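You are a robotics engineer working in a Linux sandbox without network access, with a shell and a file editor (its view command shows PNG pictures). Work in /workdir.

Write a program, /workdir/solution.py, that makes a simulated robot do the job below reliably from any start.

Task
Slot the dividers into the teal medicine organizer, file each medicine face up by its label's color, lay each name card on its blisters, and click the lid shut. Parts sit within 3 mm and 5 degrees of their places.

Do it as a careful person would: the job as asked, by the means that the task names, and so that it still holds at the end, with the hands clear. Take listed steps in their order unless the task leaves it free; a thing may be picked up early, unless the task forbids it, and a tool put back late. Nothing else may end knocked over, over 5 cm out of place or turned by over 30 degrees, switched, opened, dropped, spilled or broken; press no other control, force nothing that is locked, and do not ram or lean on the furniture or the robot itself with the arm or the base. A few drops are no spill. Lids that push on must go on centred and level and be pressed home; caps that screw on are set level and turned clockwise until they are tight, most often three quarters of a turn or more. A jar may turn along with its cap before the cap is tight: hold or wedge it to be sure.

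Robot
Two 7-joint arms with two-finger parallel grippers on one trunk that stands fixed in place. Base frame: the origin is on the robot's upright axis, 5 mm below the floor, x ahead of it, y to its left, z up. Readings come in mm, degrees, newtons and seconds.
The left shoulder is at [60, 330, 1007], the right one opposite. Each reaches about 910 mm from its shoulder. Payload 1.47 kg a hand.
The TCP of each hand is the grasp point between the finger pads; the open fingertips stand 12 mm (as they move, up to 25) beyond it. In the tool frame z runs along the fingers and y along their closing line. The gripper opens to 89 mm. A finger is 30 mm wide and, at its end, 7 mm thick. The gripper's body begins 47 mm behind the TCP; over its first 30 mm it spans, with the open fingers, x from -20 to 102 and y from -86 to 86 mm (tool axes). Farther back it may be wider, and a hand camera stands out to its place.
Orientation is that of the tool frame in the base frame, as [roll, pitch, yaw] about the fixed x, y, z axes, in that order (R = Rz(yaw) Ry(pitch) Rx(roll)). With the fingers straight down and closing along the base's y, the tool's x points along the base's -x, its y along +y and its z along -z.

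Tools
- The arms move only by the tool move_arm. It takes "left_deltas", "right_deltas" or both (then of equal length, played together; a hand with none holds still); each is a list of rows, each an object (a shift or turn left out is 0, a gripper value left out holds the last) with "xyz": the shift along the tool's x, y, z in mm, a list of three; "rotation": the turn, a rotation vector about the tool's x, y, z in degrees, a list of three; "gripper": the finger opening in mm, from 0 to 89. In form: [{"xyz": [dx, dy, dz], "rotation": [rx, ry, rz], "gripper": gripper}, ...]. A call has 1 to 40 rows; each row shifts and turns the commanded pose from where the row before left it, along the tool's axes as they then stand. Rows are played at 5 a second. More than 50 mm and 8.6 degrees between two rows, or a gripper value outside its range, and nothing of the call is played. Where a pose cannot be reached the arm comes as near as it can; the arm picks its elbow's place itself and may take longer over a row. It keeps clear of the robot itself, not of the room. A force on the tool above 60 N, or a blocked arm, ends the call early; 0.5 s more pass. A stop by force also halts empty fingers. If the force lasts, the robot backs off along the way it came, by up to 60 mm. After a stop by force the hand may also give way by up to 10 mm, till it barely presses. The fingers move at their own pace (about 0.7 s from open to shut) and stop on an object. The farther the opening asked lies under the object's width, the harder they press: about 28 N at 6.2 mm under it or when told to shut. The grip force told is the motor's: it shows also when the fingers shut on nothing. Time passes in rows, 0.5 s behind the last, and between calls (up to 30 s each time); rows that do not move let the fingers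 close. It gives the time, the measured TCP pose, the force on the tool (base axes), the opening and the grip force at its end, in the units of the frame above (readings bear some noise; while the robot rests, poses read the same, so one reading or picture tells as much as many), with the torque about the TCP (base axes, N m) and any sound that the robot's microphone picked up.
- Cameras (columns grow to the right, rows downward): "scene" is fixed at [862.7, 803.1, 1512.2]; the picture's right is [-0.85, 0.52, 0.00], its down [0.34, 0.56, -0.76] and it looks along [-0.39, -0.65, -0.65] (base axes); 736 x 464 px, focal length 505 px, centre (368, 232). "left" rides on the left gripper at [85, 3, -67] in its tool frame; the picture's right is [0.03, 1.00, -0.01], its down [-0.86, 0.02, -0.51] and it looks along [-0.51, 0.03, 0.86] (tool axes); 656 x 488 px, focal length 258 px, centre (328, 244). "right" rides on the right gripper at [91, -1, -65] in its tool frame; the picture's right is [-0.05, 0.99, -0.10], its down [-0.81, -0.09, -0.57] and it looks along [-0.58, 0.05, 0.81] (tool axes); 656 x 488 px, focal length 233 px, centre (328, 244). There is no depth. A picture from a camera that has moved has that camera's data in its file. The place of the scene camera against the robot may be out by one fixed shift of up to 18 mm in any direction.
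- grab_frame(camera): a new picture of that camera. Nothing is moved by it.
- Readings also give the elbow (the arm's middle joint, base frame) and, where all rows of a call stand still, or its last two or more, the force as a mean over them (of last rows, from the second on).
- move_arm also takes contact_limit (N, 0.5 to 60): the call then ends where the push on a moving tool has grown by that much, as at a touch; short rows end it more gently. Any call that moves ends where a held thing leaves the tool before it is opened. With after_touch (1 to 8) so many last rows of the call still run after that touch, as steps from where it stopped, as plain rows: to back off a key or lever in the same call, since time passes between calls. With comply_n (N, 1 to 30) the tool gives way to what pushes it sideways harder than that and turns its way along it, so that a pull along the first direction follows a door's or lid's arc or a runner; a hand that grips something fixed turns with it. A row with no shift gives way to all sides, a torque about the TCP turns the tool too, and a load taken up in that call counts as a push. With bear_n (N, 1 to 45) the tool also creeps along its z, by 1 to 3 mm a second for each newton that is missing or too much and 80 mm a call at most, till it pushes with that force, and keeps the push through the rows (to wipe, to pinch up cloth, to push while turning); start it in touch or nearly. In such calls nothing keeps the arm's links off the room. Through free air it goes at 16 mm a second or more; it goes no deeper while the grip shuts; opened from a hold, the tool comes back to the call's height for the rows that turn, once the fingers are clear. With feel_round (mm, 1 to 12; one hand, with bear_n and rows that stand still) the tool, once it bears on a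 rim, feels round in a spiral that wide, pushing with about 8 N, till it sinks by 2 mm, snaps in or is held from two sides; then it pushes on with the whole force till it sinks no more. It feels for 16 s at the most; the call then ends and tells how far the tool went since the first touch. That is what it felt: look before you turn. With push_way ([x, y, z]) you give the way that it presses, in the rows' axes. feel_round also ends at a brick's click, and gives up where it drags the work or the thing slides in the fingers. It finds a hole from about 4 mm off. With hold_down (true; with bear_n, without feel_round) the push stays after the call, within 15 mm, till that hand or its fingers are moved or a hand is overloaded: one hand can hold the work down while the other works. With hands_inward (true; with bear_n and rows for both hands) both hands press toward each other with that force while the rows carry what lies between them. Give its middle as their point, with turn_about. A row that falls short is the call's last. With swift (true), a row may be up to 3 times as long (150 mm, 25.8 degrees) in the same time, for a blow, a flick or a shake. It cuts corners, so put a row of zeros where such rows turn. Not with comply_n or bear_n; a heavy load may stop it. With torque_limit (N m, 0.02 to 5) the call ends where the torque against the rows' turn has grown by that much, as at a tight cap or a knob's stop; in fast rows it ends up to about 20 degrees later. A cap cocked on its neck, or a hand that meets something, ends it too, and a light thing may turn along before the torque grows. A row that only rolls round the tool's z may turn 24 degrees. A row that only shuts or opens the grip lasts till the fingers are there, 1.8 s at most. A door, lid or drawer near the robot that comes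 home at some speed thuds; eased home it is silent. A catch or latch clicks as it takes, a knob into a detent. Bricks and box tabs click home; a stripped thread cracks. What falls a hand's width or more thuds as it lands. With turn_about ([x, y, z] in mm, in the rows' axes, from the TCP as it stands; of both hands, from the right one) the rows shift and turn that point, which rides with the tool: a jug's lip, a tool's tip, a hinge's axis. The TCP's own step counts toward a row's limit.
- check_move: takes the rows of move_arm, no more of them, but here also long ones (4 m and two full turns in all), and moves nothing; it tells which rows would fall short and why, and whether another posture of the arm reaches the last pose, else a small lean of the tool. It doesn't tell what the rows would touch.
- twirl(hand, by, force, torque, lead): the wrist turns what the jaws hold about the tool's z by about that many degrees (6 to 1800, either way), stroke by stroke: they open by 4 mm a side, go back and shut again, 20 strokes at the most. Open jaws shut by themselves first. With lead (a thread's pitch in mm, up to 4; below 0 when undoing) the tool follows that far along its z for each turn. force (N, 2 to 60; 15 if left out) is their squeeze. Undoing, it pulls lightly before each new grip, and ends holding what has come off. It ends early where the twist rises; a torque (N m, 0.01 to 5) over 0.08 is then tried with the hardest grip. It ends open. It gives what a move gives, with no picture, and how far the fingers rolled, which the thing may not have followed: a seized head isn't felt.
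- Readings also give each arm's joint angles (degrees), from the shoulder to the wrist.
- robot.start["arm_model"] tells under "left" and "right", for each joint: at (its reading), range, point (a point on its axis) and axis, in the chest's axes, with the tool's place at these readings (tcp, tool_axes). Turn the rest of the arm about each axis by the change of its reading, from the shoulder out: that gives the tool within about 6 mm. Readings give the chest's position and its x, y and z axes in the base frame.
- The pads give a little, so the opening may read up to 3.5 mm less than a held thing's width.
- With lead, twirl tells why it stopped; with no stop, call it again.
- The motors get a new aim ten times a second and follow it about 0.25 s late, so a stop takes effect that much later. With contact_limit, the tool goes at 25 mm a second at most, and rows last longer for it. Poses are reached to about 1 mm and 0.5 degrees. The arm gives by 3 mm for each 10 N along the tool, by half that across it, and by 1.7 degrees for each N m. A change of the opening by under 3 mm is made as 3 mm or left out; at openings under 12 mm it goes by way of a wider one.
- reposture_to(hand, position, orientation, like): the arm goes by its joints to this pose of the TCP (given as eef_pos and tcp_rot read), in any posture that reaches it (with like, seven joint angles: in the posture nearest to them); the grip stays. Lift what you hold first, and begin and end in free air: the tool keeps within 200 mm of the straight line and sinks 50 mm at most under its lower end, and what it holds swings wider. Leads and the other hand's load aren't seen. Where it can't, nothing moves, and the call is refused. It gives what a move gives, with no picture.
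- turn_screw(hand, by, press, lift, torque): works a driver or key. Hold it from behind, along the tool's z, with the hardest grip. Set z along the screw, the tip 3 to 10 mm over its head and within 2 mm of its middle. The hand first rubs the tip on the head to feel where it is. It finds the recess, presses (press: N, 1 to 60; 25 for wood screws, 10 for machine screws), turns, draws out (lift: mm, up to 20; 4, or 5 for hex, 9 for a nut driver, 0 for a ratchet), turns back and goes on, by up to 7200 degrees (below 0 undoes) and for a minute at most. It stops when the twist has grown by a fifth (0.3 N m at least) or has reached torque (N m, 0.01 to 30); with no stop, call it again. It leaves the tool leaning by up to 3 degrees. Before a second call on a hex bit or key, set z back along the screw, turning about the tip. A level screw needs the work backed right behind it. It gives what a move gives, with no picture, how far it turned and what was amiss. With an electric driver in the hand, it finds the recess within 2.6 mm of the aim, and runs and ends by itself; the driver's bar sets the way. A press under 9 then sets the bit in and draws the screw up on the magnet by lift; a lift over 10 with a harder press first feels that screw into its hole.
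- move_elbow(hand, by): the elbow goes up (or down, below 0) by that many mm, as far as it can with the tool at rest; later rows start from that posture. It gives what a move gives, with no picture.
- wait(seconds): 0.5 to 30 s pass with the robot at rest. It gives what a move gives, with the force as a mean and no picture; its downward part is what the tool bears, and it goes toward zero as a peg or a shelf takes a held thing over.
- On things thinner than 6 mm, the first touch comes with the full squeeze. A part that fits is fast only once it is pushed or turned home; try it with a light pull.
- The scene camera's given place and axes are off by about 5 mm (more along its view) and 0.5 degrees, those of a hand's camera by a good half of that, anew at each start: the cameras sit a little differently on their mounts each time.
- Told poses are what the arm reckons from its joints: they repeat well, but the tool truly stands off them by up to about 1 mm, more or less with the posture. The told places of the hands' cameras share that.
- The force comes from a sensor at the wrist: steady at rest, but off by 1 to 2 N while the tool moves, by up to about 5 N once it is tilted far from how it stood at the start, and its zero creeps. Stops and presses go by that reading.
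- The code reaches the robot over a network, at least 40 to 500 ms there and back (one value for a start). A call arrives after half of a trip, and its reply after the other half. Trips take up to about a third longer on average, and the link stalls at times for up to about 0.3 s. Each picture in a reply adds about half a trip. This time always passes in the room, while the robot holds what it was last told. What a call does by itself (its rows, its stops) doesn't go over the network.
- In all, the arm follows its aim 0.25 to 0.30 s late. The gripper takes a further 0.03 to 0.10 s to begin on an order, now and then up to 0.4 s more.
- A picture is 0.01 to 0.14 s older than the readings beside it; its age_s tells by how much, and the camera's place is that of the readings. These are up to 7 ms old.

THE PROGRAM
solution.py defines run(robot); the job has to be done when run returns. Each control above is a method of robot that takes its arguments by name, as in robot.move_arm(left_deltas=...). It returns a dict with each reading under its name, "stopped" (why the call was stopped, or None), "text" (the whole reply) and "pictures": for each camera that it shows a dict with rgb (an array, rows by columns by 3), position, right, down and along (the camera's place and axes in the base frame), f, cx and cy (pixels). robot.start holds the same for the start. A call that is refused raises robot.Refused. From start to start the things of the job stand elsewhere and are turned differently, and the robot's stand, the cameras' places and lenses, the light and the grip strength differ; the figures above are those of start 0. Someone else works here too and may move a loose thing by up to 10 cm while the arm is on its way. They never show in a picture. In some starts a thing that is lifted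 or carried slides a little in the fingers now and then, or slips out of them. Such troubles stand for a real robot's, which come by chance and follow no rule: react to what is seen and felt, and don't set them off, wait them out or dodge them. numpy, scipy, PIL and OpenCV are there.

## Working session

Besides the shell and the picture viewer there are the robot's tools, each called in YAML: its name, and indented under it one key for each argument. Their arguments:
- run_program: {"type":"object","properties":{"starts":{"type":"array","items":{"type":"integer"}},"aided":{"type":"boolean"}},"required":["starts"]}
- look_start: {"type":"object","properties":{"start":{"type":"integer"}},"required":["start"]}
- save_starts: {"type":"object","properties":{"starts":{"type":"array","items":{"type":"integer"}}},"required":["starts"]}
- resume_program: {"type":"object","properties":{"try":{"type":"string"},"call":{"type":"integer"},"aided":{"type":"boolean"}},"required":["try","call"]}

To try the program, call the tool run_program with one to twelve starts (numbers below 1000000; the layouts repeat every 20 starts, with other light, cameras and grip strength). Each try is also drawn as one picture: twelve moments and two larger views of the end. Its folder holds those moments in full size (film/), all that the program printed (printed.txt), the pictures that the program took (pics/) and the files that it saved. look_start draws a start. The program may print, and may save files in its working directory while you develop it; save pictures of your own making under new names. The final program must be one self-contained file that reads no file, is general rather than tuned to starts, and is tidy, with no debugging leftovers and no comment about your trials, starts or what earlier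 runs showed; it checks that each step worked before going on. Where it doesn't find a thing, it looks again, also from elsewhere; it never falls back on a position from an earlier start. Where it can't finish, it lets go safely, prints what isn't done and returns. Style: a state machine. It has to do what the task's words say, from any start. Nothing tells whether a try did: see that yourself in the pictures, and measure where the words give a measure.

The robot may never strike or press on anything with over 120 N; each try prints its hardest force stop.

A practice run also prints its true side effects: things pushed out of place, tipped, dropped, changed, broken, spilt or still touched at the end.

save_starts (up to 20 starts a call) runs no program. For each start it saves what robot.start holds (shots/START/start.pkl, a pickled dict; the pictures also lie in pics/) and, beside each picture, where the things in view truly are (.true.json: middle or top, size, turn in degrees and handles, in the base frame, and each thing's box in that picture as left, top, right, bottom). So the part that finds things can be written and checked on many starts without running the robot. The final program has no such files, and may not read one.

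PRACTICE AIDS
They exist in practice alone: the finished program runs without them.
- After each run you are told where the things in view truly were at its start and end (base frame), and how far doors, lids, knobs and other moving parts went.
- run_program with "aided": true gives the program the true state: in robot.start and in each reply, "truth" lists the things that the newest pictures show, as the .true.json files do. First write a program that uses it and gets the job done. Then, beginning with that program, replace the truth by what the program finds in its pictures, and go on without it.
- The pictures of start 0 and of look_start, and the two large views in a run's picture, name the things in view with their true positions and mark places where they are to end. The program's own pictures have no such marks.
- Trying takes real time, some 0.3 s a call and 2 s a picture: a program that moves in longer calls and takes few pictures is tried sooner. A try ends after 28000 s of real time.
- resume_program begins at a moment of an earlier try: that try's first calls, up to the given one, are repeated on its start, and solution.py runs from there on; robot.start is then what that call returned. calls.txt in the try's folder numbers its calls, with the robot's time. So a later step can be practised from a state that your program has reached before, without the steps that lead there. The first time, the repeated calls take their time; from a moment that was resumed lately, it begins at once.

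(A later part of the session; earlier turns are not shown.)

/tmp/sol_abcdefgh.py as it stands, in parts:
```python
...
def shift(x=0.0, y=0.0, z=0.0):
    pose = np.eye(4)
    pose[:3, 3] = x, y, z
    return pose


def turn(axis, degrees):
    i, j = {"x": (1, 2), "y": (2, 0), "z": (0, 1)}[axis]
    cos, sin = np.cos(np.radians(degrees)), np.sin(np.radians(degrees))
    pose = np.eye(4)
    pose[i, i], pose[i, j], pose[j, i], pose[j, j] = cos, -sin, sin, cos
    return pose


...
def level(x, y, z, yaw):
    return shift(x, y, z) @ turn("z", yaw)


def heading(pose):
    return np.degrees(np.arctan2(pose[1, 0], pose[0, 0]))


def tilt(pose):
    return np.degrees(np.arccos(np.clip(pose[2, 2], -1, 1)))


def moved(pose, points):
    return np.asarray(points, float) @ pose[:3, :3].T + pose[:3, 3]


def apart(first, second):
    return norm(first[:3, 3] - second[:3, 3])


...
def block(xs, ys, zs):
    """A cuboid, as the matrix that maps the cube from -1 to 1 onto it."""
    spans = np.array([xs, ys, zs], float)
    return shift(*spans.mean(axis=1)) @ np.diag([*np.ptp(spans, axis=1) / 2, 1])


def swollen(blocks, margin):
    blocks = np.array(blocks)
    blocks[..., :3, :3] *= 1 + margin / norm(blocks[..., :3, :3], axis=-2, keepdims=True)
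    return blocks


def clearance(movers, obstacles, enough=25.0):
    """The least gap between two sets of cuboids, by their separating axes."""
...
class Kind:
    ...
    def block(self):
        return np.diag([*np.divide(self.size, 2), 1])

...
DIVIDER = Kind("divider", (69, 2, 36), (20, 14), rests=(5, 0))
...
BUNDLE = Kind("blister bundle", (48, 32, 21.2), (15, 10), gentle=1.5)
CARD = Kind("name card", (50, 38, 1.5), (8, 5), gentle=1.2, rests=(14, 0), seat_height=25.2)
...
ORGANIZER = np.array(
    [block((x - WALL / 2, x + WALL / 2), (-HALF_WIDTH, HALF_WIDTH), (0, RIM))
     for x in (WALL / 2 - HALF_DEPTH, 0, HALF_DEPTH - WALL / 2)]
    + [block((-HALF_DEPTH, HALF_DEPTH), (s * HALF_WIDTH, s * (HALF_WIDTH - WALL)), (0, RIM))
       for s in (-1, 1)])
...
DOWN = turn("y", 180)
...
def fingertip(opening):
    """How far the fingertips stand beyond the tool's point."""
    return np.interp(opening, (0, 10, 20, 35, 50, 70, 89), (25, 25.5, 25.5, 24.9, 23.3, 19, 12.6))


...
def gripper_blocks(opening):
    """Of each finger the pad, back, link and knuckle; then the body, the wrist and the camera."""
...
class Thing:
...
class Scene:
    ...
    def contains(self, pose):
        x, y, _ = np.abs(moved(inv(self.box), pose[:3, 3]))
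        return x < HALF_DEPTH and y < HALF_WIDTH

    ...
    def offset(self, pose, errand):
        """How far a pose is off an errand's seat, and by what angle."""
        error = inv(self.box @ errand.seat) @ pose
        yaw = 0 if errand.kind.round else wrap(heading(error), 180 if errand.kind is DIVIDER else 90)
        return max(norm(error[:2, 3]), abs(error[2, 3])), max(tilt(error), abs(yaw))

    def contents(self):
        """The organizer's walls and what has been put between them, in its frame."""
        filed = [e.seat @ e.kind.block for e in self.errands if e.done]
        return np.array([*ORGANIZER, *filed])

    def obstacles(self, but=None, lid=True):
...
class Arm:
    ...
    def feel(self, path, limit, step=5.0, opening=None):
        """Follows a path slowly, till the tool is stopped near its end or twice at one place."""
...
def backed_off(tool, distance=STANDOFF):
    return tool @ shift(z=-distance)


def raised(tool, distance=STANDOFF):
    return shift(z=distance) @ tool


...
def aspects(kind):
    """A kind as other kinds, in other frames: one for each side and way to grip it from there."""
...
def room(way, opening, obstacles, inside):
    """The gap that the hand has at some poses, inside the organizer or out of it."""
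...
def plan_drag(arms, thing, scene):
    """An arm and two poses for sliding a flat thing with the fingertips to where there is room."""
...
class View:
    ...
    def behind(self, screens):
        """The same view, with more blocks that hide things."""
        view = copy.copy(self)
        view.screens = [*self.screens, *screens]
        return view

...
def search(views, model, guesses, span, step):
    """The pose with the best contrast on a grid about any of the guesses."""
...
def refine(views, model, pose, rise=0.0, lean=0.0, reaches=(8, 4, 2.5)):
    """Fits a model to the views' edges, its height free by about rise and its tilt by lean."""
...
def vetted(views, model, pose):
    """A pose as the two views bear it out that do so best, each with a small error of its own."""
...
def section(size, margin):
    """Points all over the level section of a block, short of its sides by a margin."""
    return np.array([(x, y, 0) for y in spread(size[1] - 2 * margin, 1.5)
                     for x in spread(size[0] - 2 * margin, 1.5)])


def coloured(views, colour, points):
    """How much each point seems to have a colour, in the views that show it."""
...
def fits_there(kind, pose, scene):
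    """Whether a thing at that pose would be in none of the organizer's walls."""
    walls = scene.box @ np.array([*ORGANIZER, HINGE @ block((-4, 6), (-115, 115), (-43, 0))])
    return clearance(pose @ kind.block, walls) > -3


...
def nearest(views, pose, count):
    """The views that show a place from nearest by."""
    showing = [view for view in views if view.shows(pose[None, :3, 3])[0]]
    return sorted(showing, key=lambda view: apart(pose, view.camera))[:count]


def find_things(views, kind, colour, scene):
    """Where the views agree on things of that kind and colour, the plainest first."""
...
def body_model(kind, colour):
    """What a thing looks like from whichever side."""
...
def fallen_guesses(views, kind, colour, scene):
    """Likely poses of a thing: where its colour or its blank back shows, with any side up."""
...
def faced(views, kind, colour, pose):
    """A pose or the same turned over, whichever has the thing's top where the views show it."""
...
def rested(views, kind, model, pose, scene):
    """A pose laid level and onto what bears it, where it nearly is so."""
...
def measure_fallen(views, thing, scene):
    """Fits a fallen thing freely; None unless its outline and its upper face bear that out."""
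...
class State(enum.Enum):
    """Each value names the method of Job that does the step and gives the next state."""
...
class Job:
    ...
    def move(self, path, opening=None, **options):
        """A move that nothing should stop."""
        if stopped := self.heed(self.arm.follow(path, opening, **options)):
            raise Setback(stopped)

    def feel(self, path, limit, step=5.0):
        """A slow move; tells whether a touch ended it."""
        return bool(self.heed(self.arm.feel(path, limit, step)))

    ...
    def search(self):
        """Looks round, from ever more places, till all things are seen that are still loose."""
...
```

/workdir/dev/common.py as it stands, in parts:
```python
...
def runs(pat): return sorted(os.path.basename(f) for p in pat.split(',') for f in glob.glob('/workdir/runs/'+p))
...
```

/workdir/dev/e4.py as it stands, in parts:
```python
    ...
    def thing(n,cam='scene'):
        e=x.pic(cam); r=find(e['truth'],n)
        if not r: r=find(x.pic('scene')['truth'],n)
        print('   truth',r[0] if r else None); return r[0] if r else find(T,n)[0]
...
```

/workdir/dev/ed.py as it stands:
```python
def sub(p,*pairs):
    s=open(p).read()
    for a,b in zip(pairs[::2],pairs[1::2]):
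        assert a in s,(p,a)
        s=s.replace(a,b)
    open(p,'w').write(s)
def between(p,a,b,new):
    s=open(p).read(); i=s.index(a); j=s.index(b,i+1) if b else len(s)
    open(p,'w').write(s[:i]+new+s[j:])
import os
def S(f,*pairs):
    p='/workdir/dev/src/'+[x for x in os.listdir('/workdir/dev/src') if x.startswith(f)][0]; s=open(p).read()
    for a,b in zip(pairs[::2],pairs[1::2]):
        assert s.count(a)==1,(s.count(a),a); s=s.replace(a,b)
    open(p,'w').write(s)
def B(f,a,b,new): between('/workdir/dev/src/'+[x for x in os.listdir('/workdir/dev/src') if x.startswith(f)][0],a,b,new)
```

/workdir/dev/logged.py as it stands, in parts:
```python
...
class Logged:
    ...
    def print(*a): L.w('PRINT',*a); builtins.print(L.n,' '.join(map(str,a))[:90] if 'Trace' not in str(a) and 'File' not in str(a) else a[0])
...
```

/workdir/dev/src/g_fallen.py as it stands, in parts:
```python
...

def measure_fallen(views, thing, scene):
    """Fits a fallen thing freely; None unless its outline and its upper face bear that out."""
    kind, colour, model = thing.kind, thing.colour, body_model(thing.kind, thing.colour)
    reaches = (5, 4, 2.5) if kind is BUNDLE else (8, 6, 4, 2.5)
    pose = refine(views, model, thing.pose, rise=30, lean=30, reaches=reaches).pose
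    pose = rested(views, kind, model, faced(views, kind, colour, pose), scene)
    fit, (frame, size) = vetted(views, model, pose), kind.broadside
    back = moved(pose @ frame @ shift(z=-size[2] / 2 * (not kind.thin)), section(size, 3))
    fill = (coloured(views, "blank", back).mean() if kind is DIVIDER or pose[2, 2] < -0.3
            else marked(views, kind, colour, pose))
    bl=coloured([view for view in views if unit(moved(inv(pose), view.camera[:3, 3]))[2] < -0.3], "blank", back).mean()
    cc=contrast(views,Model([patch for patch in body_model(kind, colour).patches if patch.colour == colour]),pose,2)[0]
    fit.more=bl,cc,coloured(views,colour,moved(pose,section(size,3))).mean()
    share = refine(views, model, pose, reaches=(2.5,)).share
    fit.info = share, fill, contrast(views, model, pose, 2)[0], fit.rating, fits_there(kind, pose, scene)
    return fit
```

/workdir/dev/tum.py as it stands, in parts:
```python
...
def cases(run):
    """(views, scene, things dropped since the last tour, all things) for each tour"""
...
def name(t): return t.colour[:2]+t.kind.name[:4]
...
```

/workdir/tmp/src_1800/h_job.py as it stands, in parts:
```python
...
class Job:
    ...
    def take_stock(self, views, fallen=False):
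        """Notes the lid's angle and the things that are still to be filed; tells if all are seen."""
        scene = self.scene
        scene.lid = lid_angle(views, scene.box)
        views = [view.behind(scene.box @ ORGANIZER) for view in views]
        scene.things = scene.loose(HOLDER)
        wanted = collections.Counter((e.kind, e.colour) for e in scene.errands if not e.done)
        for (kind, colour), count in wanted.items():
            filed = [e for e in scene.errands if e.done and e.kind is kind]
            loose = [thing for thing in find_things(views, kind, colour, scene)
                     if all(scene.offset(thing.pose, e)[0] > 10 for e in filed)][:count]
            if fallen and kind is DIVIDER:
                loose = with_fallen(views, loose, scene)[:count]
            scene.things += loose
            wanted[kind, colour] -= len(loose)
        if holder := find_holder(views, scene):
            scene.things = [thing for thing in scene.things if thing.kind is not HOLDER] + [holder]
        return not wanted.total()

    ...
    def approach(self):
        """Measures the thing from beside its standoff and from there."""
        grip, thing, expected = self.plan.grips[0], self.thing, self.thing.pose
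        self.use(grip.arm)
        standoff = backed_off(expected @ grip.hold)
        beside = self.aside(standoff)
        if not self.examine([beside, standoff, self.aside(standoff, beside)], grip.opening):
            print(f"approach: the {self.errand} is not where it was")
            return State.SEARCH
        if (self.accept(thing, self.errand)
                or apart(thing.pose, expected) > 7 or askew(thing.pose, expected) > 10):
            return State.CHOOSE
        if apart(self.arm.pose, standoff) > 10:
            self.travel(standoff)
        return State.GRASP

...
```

```bash
cd /workdir/dev && python3 - <<'EOF'
from ed import *
B('g_','def measure_fallen',None,'''def measure_fallen(views, thing, scene):
    """Fits a fallen thing freely; None unless its outline and its tint bear that out."""
    kind, colour, model = thing.kind, thing.colour, body_model(thing.kind, thing.colour)
    reaches = (5, 4, 2.5) if kind is BUNDLE else (8, 6, 4, 2.5)
    pose = refine(views, model, thing.pose, rise=30, lean=30, reaches=reaches).pose
    pose = rested(views, kind, model, faced(views, kind, colour, pose), scene)
    fit, share = vetted(views, model, pose), refine(views, model, pose, reaches=(2.5,)).share
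    frame, size = kind.broadside
    back_up = kind in (BUNDLE, CARD) and pose[2, 2] < -0.3
    fill = coloured(views, "blank" if back_up or kind is DIVIDER else colour,
                    moved(pose @ frame @ shift(z=-size[2] / 2 * back_up), section(size, 3))).mean()
    if kind is DIVIDER:
        plain, share = fit.share > 0.68 and fill > 0.5, share * fill ** 2
    elif kind is BUNDLE and not back_up:
        plain = share > 0.42 and 0.025 < fill < 0.35
    else:
        plain = share > 0.68 and fill > 0.4 if back_up or kind is CARD else share > 0.48 and fill > 0.15
    return replace(fit, rating=share) if plain and fit.count > 60 and fits_there(kind, pose, scene) else None


def with_fallen(views, kind, colour, standing, scene):
    """Things that lie any way up, and those of the standing ones that are not just their parts."""
    screens = [*scene.box @ scene.contents(), *(thing.block for thing in scene.things),
               *(thing.pose @ swollen(DIVIDER.block, 1) for thing in standing if kind is DIVIDER)]
    views = [view.behind(screens) for view in views]
    fits = [measure_fallen(near, Thing(kind, colour, guess), scene)
            for guess in fallen_guesses(views, kind, colour, scene) if (near := nearest(views, guess, 5))]
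    things = []
    for fit in sorted(filter(None, fits), key=lambda fit: -fit.rating):
        if fit.rating > 0.28 and all(apart(fit.pose, thing.pose) > 45 for thing in things):
            things.append(Thing(kind, colour, fit.pose))
    fallen = [thing for thing in things if thing.fallen]
    core, blocks = block((-0.25, 0.25), (-1, 1), (0.45, 0.8)), [thing.block for thing in fallen]
    standing = [thing for thing in standing
                if clearance(thing.block @ core, np.reshape(blocks, (-1, 4, 4))) > 2]
    return fallen + standing if kind is DIVIDER else standing + things
''')
S('g_',', *(thing.block for thing in scene.things),\n',',\n')
S('h_','''            filed = [e for e in scene.errands if e.done and e.kind is kind]
            loose = [thing for thing in find_things(views, kind, colour, scene)
                     if all(scene.offset(thing.pose, e)[0] > 10 for e in filed)][:count]
            if fallen and kind is DIVIDER:
                loose = with_fallen(views, loose, scene)[:count]
            scene.things += loose
''','''            errands = [e for e in scene.errands if (e.kind, e.colour) == (kind, colour)]
            loose = [thing for thing in find_things(views, kind, colour, scene)
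                     if all(scene.offset(thing.pose, e)[0] > 10 for e in errands if e.done)]
            loose = sorted(loose, key=scene.doubts)[:count]
            if fallen and (len(loose) < count or any(e.tries for e in errands)):
                loose = sorted(with_fallen(views, kind, colour, loose, scene), key=scene.doubts)[:count]
            scene.things += loose
''','''            print(f"approach: the {self.errand} is not where it was")
''','''            print(f"approach: the {self.errand} is not where it was")
            self.scene.refuted.append(expected)
''')
EOF
cat > t_tum.py <<'EOF'
from tum import *
def one(a):
    run,i,nm=a
    V,sc,new,U=list(cases(run))[i]; V=[v.behind(sc.box@ORGANIZER) for v in V]; t=[t for t in new if name(t)==nm][0]; t0=time.time()
    V=[v.behind([u.block for u in U if u is not t and u.kind is t.kind and u.tilt>10]) for v in V]
    st=find_things(V,t.kind,t.colour,sc)[:1]; F=with_fallen(V,t.kind,t.colour,st,sc)
    pickle.dump([f.pose for f in F],open('/workdir/tmp/tw_%s_%s.pkl'%(run[9:],nm),'wb'))
    d=lambda f:'d%.0f t%.0f'%(apart(f.pose,t.pose),tilt(f.pose)); ok=F and apart(F[0].pose,t.pose)<4 and abs(tilt(F[0].pose)-t.tilt)<10
    return '%s %s t%d i%d'%(nm[2:],run[9:]+nm[:2],t.tilt,sc.contains(t.pose))+(' ok%d'%len(F) if ok else ' BAD st[%s] all[%s]'%(','.join(map(d,st)),','.join(map(d,F[:3])))),time.time()-t0
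def jobs(run): return [(run,i,name(t)) for i,(V,sc,new,U) in enumerate(cases(run)) for t in new if t.pose[2,3]>500 and re.search(sys.argv[1],'%s %s t%d'%(run[9:],name(t),t.tilt))]
if __name__=='__main__':
    P=Pool(2); R=P.map(one,sum(P.map(jobs,runs('029_*')),[]),1); print(' | '.join(sorted(r[0] for r in R)),'%.0fs'%np.mean([r[1] for r in R]))
EOF
(python3 t_tum.py '.' > ../tmp/t_tum.out 2>&1 &) ; sleep 570; cat ../tmp/t_tum.out
```

```text
(no output)
```

```bash
cd /workdir/dev && python3 - <<'EOF'
from ed import *
B('d_','def plan_drag','    best = np.inf, None, None\n    for (cost, end)','''def plan_drag(arms, thing, scene):
    """An arm and two poses for sliding a thing with the fingertips to where there is room."""
    obstacles, (x, y, z) = scene.obstacles(but=thing), thing.pose[:3, 3]
    aspect, frame = max(aspects(thing.kind), key=lambda a: (thing.pose @ a[1])[2, 2] / a[0].size[2])
    length, width, height = aspect.size
    start = level(x, y, scene.counter + max(8, height - 5), heading(thing.pose @ frame))
    plate = np.diag([length / 2 - 5 * thing.kind.round, width / 2 - 5 * thing.kind.round, 1, 1])
    pinches = [turn("z", angle) @ backed_off(DOWN, fingertip(opening)) @ gripper_blocks(opening)[:8]
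               for angle, opening in ((90, length + 7), (0, width + 7))]
    steps, turns = range(-32, 33, 8), (0, -25, 25) if thing.kind.thin else (0,)
    slides = [*itertools.product(steps, steps, (0,), turns),
              *((*(inv(start) @ scene.box @ shift(*cell))[:2, 3], 0, 0) for cell in scene.labels.values())]
    ends = []
    for slide in slides:
        way = np.array([start @ level(*np.multiply(slide, part)) for part in (0.5, 1)])
        if (norm(slide[:2]) < 50 and way[1, 0, 3] >= min(x, scene.box[0, 3] - 60)
                and clearance(way @ plate, obstacles) > -1):
            gap = max(clearance(way[1] @ pinch, obstacles, enough=8) for pinch in pinches)
            ends.append((abs(norm(slide) - 15) / 5 - 3 * gap, way[1]))
    top = max(z + height / 2, scene.counter + 4) + fingertip(0)
''')
S('d_','''        tools = np.array([level(*pose[:2, 3], max(z, scene.counter + 4) + fingertip(0), heading(pose) + yaw)
                          @ DOWN for pose in (start, end)])
''','''        tools = np.array([level(*pose[:2, 3], top, heading(pose) + yaw) @ DOWN for pose in (start, end)])
''','"the fallen {thing.kind.name} cannot','"the {thing.kind.name} cannot')
S('h_','awkward = self.thing.fallen and self.plan.cost > 115','awkward = self.thing.fallen and self.thing.kind.thin and self.plan.cost > 115',
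'''            if self.thing.fallen:
                return State.DRAG''','''            if self.thing.fallen or not self.thing.kind.thin:
                return State.DRAG''','"""Slides a fallen thing with','"""Slides a thing with',
'''        if self.feel([raised(start, 40), raised(start, -8)], 3, step=3):
            self.move([raised(end, arm.pose[2, 3] - end[2, 3])], step=3, bear_n=4)
''','''        if self.feel([raised(start, 40), raised(start, 8)], 3) or self.feel([raised(start, -8)], 3, 1.5):
            self.move([raised(end, arm.pose[2, 3] - end[2, 3])], step=3, bear_n=3)
''')
EOF
sleep 420; cat ../tmp/t_tum.out
```

```text
(no output)
```

```bash
cd /workdir; pgrep -af t_tum; cat tmp/t_tum.out; wc -l dev/src/*
```

```text
blis 521bl t90 i1 ok1 | blis 521gr t0 i1 ok2 | blis 521pi t0 i0 ok3 | blis 523bl t90 i0 BAD st[] all[d9 t90] | blis 525gr t0 i0 BAD st[d21 t0] all[d16 t90] | blis 525pi t90 i0 BAD st[d556 t0] all[d556 t0,d2 t90] | blis 527bl t90 i0 BAD st[d555 t0] all[d555 t0,d2 t90] | blis 527gr t180 i0 ok1 | blis 527pi t0 i1 ok2 | blis 528bl t0 i0 ok2 | blis 528gr t180 i1 ok2 | blis 528pi t90 i1 ok1 | blis 531bl t90 i0 BAD st[] all[d168 t90,d1 t90] | blis 531gr t90 i0 BAD st[] all[] | blis 531pi t180 i1 ok1 | blis 534gr t0 i0 ok2 | blis 534pi t180 i0 BAD st[d447 t0] all[d447 t0,d1 t180] | blis 537bl t90 i1 BAD st[d7 t0] all[d7 t0] | blis 537gr t0 i0 ok2 | blis 537pi t0 i1 ok2 | cart 521re t0 i0 ok2 | cart 523re t90 i1 ok1 | cart 525re t0 i0 ok2 | cart 527re t0 i0 BAD st[d1 t0] all[d3 t74] | cart 528re t0 i0 ok2 | cart 531re t18 i1 ok1 | cart 537re t1 i1 ok1 | name 521bl t180 i1 BAD st[] all[] | name 521gr t1 i1 ok1 | name 521pi t0 i0 ok1 | name 523bl t0 i0 ok2 | name 523pi t46 i1 BAD st[d11 t0] all[d11 t0] | name 525bl t0 i0 ok2 | name 525gr t0 i0 ok1 |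 name 525pi t0 i0 ok1 | name 527bl t0 i0 ok1 | name 527gr t5 i1 BAD st[d544 t0] all[d544 t0,d1 t7] | name 528bl t180 i1 BAD st[] all[] | name 528gr t180 i1 BAD st[d560 t0] all[d560 t0,d109 t99] | name 531bl t180 i0 BAD st[] all[] | name 531pi t0 i1 ok1 | name 537bl t63 i1 BAD st[] all[] | name 537gr t30 i1 BAD st[d15 t0] all[d15 t0] | name 537pi t0 i1 ok1 | pot 523ye t0 i0 ok2 | pot 525ye t90 i1 ok1 | pot 527ye t0 i1 ok2 | pot 528ye t0 i1 ok2 | pot 531ye t0 i1 BAD st[] all[] | pot 534ye t0 i1 ok2 | pot 537ye t0 i1 ok2 | tub 523pu t0 i1 ok2 | tub 525pu t180 i0 ok1 | tub 527pu t90 i1 ok1 | tub 528pu t90 i1 ok1 | tub 531pu t0 i1 ok2 | tub 537pu t0 i0 ok2 38s
  112 dev/src/a_geometry.py
  192 dev/src/b_parts.py
  143 dev/src/c_arm.py
  320 dev/src/d_planner.py
  320 dev/src/e_views.py
  259 dev/src/f_finding.py
  148 dev/src/g_fallen.py
  553 dev/src/h_job.py
 2047 total
```

```bash
cd /workdir; cat dev/src/a_geometry.py dev/src/b_parts.py dev/src/c_arm.py
```

```text
"""Fill the teal medicine organizer: dividers, medicines, name cards, then the lid.

Lengths are in mm, angles in degrees, forces in N; a pose is a 4 x 4 matrix.
The organizer's own frame lies on the counter under its middle, with x toward
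the hinge and y along the rows of compartments.
"""
import collections
import contextlib
import copy
import enum
import functools
import itertools
from dataclasses import dataclass, field, replace

import cv2
import numpy as np
from numpy.linalg import inv, norm
from scipy.linalg import null_space
from scipy.ndimage import binary_closing, binary_fill_holes, binary_opening, maximum_filter
from scipy.optimize import least_squares, linear_sum_assignment
from scipy.signal import fftconvolve
from scipy.spatial.transform import Rotation


# --------------------------------------------------------------------------
# Geometry
# --------------------------------------------------------------------------

def shift(x=0.0, y=0.0, z=0.0):
    pose = np.eye(4)
    pose[:3, 3] = x, y, z
    return pose


def turn(axis, degrees):
    i, j = {"x": (1, 2), "y": (2, 0), "z": (0, 1)}[axis]
    cos, sin = np.cos(np.radians(degrees)), np.sin(np.radians(degrees))
    pose = np.eye(4)
    pose[i, i], pose[i, j], pose[j, i], pose[j, j] = cos, -sin, sin, cos
    return pose


def spin(vector):
    """The turn that a rotation vector in degrees stands for."""
    pose = np.eye(4)
    pose[:3, :3] = cv2.Rodrigues(np.radians(np.asarray(vector, float)))[0]
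    return pose


def spin_of(pose):
    return Rotation.from_matrix(pose[:3, :3]).as_rotvec(degrees=True)


def level(x, y, z, yaw):
    return shift(x, y, z) @ turn("z", yaw)


def heading(pose):
    return np.degrees(np.arctan2(pose[1, 0], pose[0, 0]))


def tilt(pose):
    return np.degrees(np.arccos(np.clip(pose[2, 2], -1, 1)))


def moved(pose, points):
    return np.asarray(points, float) @ pose[:3, :3].T + pose[:3, 3]


def apart(first, second):
    return norm(first[:3, 3] - second[:3, 3])


def askew(first, second):
    return norm(spin_of(inv(first) @ second))


def wrap(angle, period=360.0):
    return (angle + period / 2) % period - period / 2


def unit(vectors):
    return vectors / (norm(vectors, axis=-1, keepdims=True) + 1e-9)


def block(xs, ys, zs):
    """A cuboid, as the matrix that maps the cube from -1 to 1 onto it."""
    spans = np.array([xs, ys, zs], float)
    return shift(*spans.mean(axis=1)) @ np.diag([*np.ptp(spans, axis=1) / 2, 1])


def swollen(blocks, margin):
    blocks = np.array(blocks)
    blocks[..., :3, :3] *= 1 + margin / norm(blocks[..., :3, :3], axis=-2, keepdims=True)
    return blocks


def clearance(movers, obstacles, enough=25.0):
    """The least gap between two sets of cuboids, by their separating axes."""
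    movers = movers.reshape(-1, 4, 4)
    offsets = obstacles[None, :, :3, 3] - movers[:, None, :3, 3]
    radii = [norm(blocks[:, :3, :3], axis=(1, 2)) for blocks in (movers, obstacles)]
    i, j = np.nonzero(norm(offsets, axis=-1) - radii[0][:, None] - radii[1] < enough)
    ours, theirs = movers[i, :3, :3].swapaxes(1, 2), obstacles[j, :3, :3].swapaxes(1, 2)
    edges = np.concatenate([ours, theirs], axis=1)
    crosses = np.cross(ours[:, :, None], theirs[:, None]).reshape(-1, 9, 3)
    axes = unit(np.concatenate([edges, crosses + 1e-3], axis=1))    # parallel edges: any axis
    gaps = (np.abs(axes @ offsets[i, j][:, :, None])[..., 0]
            - np.abs(axes @ edges.swapaxes(1, 2)).sum(axis=-1))
    return gaps.max(axis=1).min(initial=enough)


# --------------------------------------------------------------------------
# The things of the job, and the gripper
# --------------------------------------------------------------------------

@dataclass(frozen=True)
class Kind:
    """A sort of thing. Its frame is at its middle; it is gripped across its y."""
    name: str
    size: tuple
    bites: tuple = ()   # how far the fingertips may go below its top, best first
    gentle: float = 0   # the grip force that is enough for it, if it is delicate
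    round: bool = False
    rests: tuple = (0,)  # how high above the counter it may be found lying
    seat_height: float = 4.0    # the same, once it is filed

    @property
    def block(self):
        return np.diag([*np.divide(self.size, 2), 1])

    @property
    def thin(self):
        return min(self.size) < 5

    @property
    def broadside(self):
        """A frame in it whose z is its least extent, and its size in that frame."""
        frame = turn("x", 90 * (self.size[1] < self.size[2]))
        return frame, np.abs(self.size @ frame[:3, :3]).round(3)

    @property
    def spins(self):
        """Turns about its upright axis that leave its shape as it is."""
        return range(0, 360, 15 if self.round else 180)


DIVIDER = Kind("divider", (69, 2, 36), (20, 14), rests=(5, 0))
CARTON = Kind("carton", (54, 32, 24), (16, 9), gentle=1.5)
TUB = Kind("tub", (38, 38, 32), (18, 10), round=True)
POT = Kind("pot", (35, 35, 24.4), (16, 9), round=True)
BUNDLE = Kind("blister bundle", (48, 32, 21.2), (15, 10), gentle=1.5)
CARD = Kind("name card", (50, 38, 1.5), (8, 5), gentle=1.2, rests=(14, 0), seat_height=25.2)
HOLDER = Kind("divider holder", (128, 60, 15))

MEDICINES = {"red": CARTON, "purple": TUB, "yellow": POT,
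             "blue": BUNDLE, "green": BUNDLE, "pink": BUNDLE}

HALF_DEPTH, HALF_WIDTH, RIM, WALL, FLOOR = 75.0, 115.0, 42.0, 2.0, 4.0
ROWS, COLUMNS, SLOTS = (-36.7, 36.7), (-75.4, 0.0, 75.4), (-37.7, 37.7)
HINGE = shift(76.5, 0, 43)
LID_LENGTH, LID_TOP = 156.0, 45.0

ORGANIZER = np.array(
    [block((x - WALL / 2, x + WALL / 2), (-HALF_WIDTH, HALF_WIDTH), (0, RIM))
     for x in (WALL / 2 - HALF_DEPTH, 0, HALF_DEPTH - WALL / 2)]
    + [block((-HALF_DEPTH, HALF_DEPTH), (s * HALF_WIDTH, s * (HALF_WIDTH - WALL)), (0, RIM))
       for s in (-1, 1)])
RIBS = np.array([block(xs, (y - 4.2, y + 4.2), (0, RIM))       # in pairs, they form the slots
                 for xs in ((-73, -69), (-5.2, 5.2), (69, 73)) for y in SLOTS])
DOWN = turn("y", 180)


def lid_frame(angle):
    """In the organizer's frame: x from the hinge to the lid's edge, z to its inside."""
    return HINGE @ turn("y", angle - 180)


def fingertip(opening):
    """How far the fingertips stand beyond the tool's point."""
    return np.interp(opening, (0, 10, 20, 35, 50, 70, 89), (25, 25.5, 25.5, 24.9, 23.3, 19, 12.6))


PADS = [0, 4]   # among the gripper's blocks


@functools.cache
def gripper_blocks(opening):
    """Of each finger the pad, back, link and knuckle; then the body, the wrist and the camera."""
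    gap, tip = opening / 2, fingertip(opening)
    knuckle = np.array([0, np.interp(opening, (0, 40, 89), (51, 69, 86)),
                        np.interp(opening, (0, 40, 89), (-36, -45, -70))])
    link = knuckle - (0, gap + 14, tip - 38)
    finger = np.array([
        block((-15, 15), (gap, gap + 7), (tip - 37, tip)),
        block((-9, 9), (gap + 7, gap + 15), (tip - 45, tip - 8)),
        shift(*knuckle) @ turn("x", np.degrees(np.arctan2(link[2], link[1])))
        @ block((-8, 8), (-norm(link), 0), (-14, 0)),
        block((-8, 8), (40, knuckle[1]), (knuckle[2] - 30, knuckle[2]))])
    body = [block((-22, 30), (-52, 52), (-80, -45)),
            block((-38, 38), (-52, 52), (-150, -80)),
            block((-42, 42), (-42, 42), (-290, -150)),
            block((-56, -32), (-16, 16), (-115, -77)),
            block((74, 114), (-16, 16), (-95, -60)),
            block((37, 90), (-13, 13), (-125, -85))]
    return np.concatenate([finger, turn("z", 180) @ finger, body])


@dataclass(eq=False)
class Thing:
    kind: Kind
    colour: str
    pose: np.ndarray

    @property
    def block(self):
        return self.pose @ self.kind.block

    @property
    def fallen(self):
        return tilt(self.pose) > 15


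@dataclass(eq=False)
class Errand:
    """One thing to be brought to its seat, a pose in the organizer's frame."""
    kind: Kind
    colour: str
    seat: np.ndarray
    stage: int
    tries: int = 0
    refusals: int = 0
    placings: int = 0
    set_down: bool = False
    done: bool = False

    def __str__(self):
        return f"{self.colour} {self.kind.name}"

    def wants(self, thing):
        return (thing.kind, thing.colour) == (self.kind, self.colour)


def list_errands(labels):
    """The dividers, then the medicines by their labels' colours, then the cards on the blisters."""
    errands = [Errand(DIVIDER, "white", shift(x, y, FLOOR + DIVIDER.size[2] / 2), 0)
               for x in ROWS[::-1] for y in SLOTS[::-1]]
    for colour, kind in MEDICINES.items():
        floor = level(*labels[colour], FLOOR, -90)
        errands.append(Errand(kind, colour, floor @ shift(z=kind.size[2] / 2), 1))
        if kind is BUNDLE:
            errands.append(Errand(CARD, colour, floor @ shift(z=kind.size[2] + CARD.size[2] / 2), 2))
    return sorted(errands, key=lambda errand: errand.stage)


@dataclass
class Scene:
    """What is known of the counter: the organizer, its lid, the loose things, the errands."""
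    box: np.ndarray = None
    lid: float = 120.0
    labels: dict = field(default_factory=dict)
    things: list = field(default_factory=list)
    errands: list = field(default_factory=list)
    shunned: list = field(default_factory=list)     # poses of the tool at which a grip failed
    refuted: list = field(default_factory=list)     # poses at which a close look found nothing

    @property
    def counter(self):
        return self.box[2, 3]

    def loose(self, kind):
        return [thing for thing in self.things if thing.kind is kind]

    def contains(self, pose):
        x, y, _ = np.abs(moved(inv(self.box), pose[:3, 3]))
        return x < HALF_DEPTH and y < HALF_WIDTH

    def doubts(self, thing):
        return sum(apart(thing.pose, pose) < 15 for pose in self.refuted)

    def astray(self, thing):
        """Whether a thing has fallen, or is a divider that stands on its edge outside the holder."""
        return thing.fallen or (thing.kind is DIVIDER and thing.pose[2, 3] < self.counter + 20.5)

    def offset(self, pose, errand):
        """How far a pose is off an errand's seat, and by what angle."""
        error = inv(self.box @ errand.seat) @ pose
        yaw = 0 if errand.kind.round else wrap(heading(error), 180 if errand.kind is DIVIDER else 90)
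        return max(norm(error[:2, 3]), abs(error[2, 3])), max(tilt(error), abs(yaw))

    def contents(self):
        """The organizer's walls and what has been put between them, in its frame."""
        filed = [e.seat @ e.kind.block for e in self.errands if e.done]
        return np.array([*ORGANIZER, *filed])

    def obstacles(self, but=None, lid=True):
        fixed = [*self.contents(), *RIBS, block((-900, 900), (-900, 900), (-50, -2))]
        if lid:
            fixed.append(lid_frame(self.lid)
                         @ block((0, LID_LENGTH + 8), (-HALF_WIDTH - 3, HALF_WIDTH + 3), (-4, 4)))
        loose = [thing.block for thing in self.things if thing is not but]
        return np.array([*(self.box @ np.array(fixed)), *loose])


# --------------------------------------------------------------------------
# The arms
# --------------------------------------------------------------------------

SLIPPED = "left the tool"   # in the reason for a stop


class Setback(Exception):
    """A step did not work; the job goes on from what is then seen."""


class Arm:
    """One arm with its gripper. Every move starts from the measured pose."""

    UPPER, FORE, HAND, OFFSET = 297.7, 351.2, 247.0, 76.0
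    REACH = 644.0       # of the wrist from the shoulder
    DEAD_ZONE = 12.0    # of the last joint, to either side of the camera facing the shoulder

    def __init__(self, robot, name):
        self.robot, self.name = robot, name
        self.side = 1 if name == "left" else -1
        self.shoulder = np.add(robot.start["chest position"],
                               robot.start["arm_model"][name]["point"][0])
        self.clicks = 0
        self.read(robot.start)

    def read(self, reply):
        self.pose = shift(*reply[self.name + "_eef_pos"])
        self.pose[:3, :3] = Rotation.from_euler(
            "xyz", reply[self.name + "_tcp_rot"], degrees=True).as_matrix()
        self.opening = reply[self.name + "_opening"]
        self.squeeze = reply[self.name + "_gripper_force"]
        self.joints = reply[self.name + "_joint angles"]
        self.support = reply[self.name + "_force"][2]
        self.clicks += "click" in reply.get("text", "")

    def posture(self, pose):
        """With the elbow up: the wrist's distance, and the last joint's turn from 0 to 360."""
        along = pose[:3, 2]
        flange = pose[:3, 3] - self.HAND * along - self.shoulder
        forearm = unit(flange * (1, 1, 0))
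        for _ in range(3):
            outward = unit(forearm - (forearm @ along) * along)
            wrist = flange - self.OFFSET * outward
            reach = norm(wrist)
            bend = (reach ** 2 + self.FORE ** 2 - self.UPPER ** 2) / (2 * reach * self.FORE)
            slope = np.arcsin(wrist[2] / reach) - np.arccos(min(bend, 1)) - np.radians(12.75)
            forearm = np.cos(slope) * unit(wrist * (1, 1, 0)) + (0, 0, np.sin(slope))
        x, y, _ = -outward @ pose[:3, :3]
        return reach, self.side * np.degrees(np.arctan2(y, x)) % 360

    def strain(self, pose):
        """A cost that grows toward the arm's limits and is infinite beyond them."""
        reach, twist = self.posture(pose)
        margin = min(twist, 360 - twist)
        if not 165 < reach < self.REACH or margin < self.DEAD_ZONE:
            return np.inf
        return (max(0, reach - 615) / 8) ** 2 + (max(0, 215 - reach) / 15) ** 2 \
            + (max(0, 30 - margin) / 5) ** 2

    def azimuth(self, point):
        return np.degrees(np.arctan2(point[1] - self.shoulder[1], point[0] - self.shoulder[0]))

    def pose_at(self, stance):
        """A stance is the tool's point, its twist against the shoulder and its lean."""
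        yaw = self.azimuth(stance) + self.side * stance[3]
        return shift(*stance[:3]) @ spin((*stance[4:], 0)) @ turn("z", yaw) @ DOWN

    def stance_of(self, pose, twist=None):
        axis = np.cross((0, 0, -1), pose[:3, 2])
        lean = unit(axis) * np.degrees(np.arctan2(norm(axis), -pose[2, 2]))
        twist = self.posture(pose)[1] if twist is None else twist
        yaw = heading(spin(-lean) @ pose @ DOWN)
        twist += wrap(self.side * (yaw - self.azimuth(pose[:3, 3])) - twist)
        return np.array([*pose[:3, 3], twist, *lean[:2]])

    @property
    def stance(self):
        return self.stance_of(self.pose, self.joints[6] + 180)

    @property
    def winding(self):
        """How far the joints have strayed from the plain posture with the elbow up."""
        swing = self.joints[0] + self.side * self.azimuth(self.pose[:3, 3])
        return max(abs(swing), abs(self.joints[2]), abs(self.joints[4]))

    def play(self, rows, **options):
        """Plays rows; tells why they were stopped, if they were."""
        for first in range(0, len(rows), 40):
            reply = self.robot.move_arm(**{self.name + "_deltas": rows[first:first + 40]}, **options)
            self.read(reply)
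            if reply["stopped"]:
                break
        return reply["stopped"]

    def follow(self, path, opening=None, step=48.0, rest=0, **options):
        rows, here = [], self.pose
        for pose in path:
            way, rotation = pose[:3, 3] - here[:3, 3], spin_of(inv(here) @ pose)
            count = int(max(norm(way) / step, norm(rotation) / 8.4)) + 1
            for i in range(count):
                axes = (here @ spin(rotation * i / count))[:3, :3]
                rows.append({"xyz": (way @ axes / count).tolist(),
                             "rotation": (rotation / count).tolist()})
            here = pose
        if opening is not None:
            rows[0]["gripper"] = float(opening)
        return self.play(rows + [{"xyz": [0, 0, 0]}] * rest, **options)

    def feel(self, path, limit, step=5.0, opening=None):
        """Follows a path slowly, till the tool is stopped near its end or twice at one place."""
        for attempt in range(5):
            before = self.pose
            stopped = self.follow(path, opening, step, contact_limit=limit)
            rest = apart(self.pose, path[-1])
            if (not stopped or SLIPPED in stopped or rest < 4
                    or (attempt and apart(before, self.pose) < 2.5)):
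                break
            path = [pose for pose in path if apart(pose, path[-1]) < rest]
            step = min(step, 2.5)
        return stopped

    def unwind(self, pose):
        """Goes to a pose by the joints, if it can, into the plain posture with the elbow up."""
        angles = Rotation.from_matrix(pose[:3, :3]).as_euler("xyz", degrees=True)
        like = -self.side * self.azimuth(pose[:3, 3]), -35, 0, 125, 0, 90, self.posture(pose)[1] - 180
        with contextlib.suppress(self.robot.Refused):
            self.read(self.robot.reposture_to(hand=self.name, position=pose[:3, 3].tolist(),
                                              orientation=angles.tolist(), like=list(map(float, like))))

    def push(self, distance):
        """Creeps along the tool's axis, whatever it meets."""
        count = int(abs(distance)) + 1
        return self.play([{"xyz": [0, 0, float(distance / count)]}] * count + [{"xyz": [0, 0, 0]}])

    def grip(self, *openings):
        self.play([{"gripper": float(opening)} for opening in openings] + [{"xyz": [0, 0, 0]}])

    def pinches(self, width):
        """Whether the fingers press on something of that width."""
        return self.squeeze >= 1 and abs(self.opening - width) < min(3, 0.6 * width)
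```

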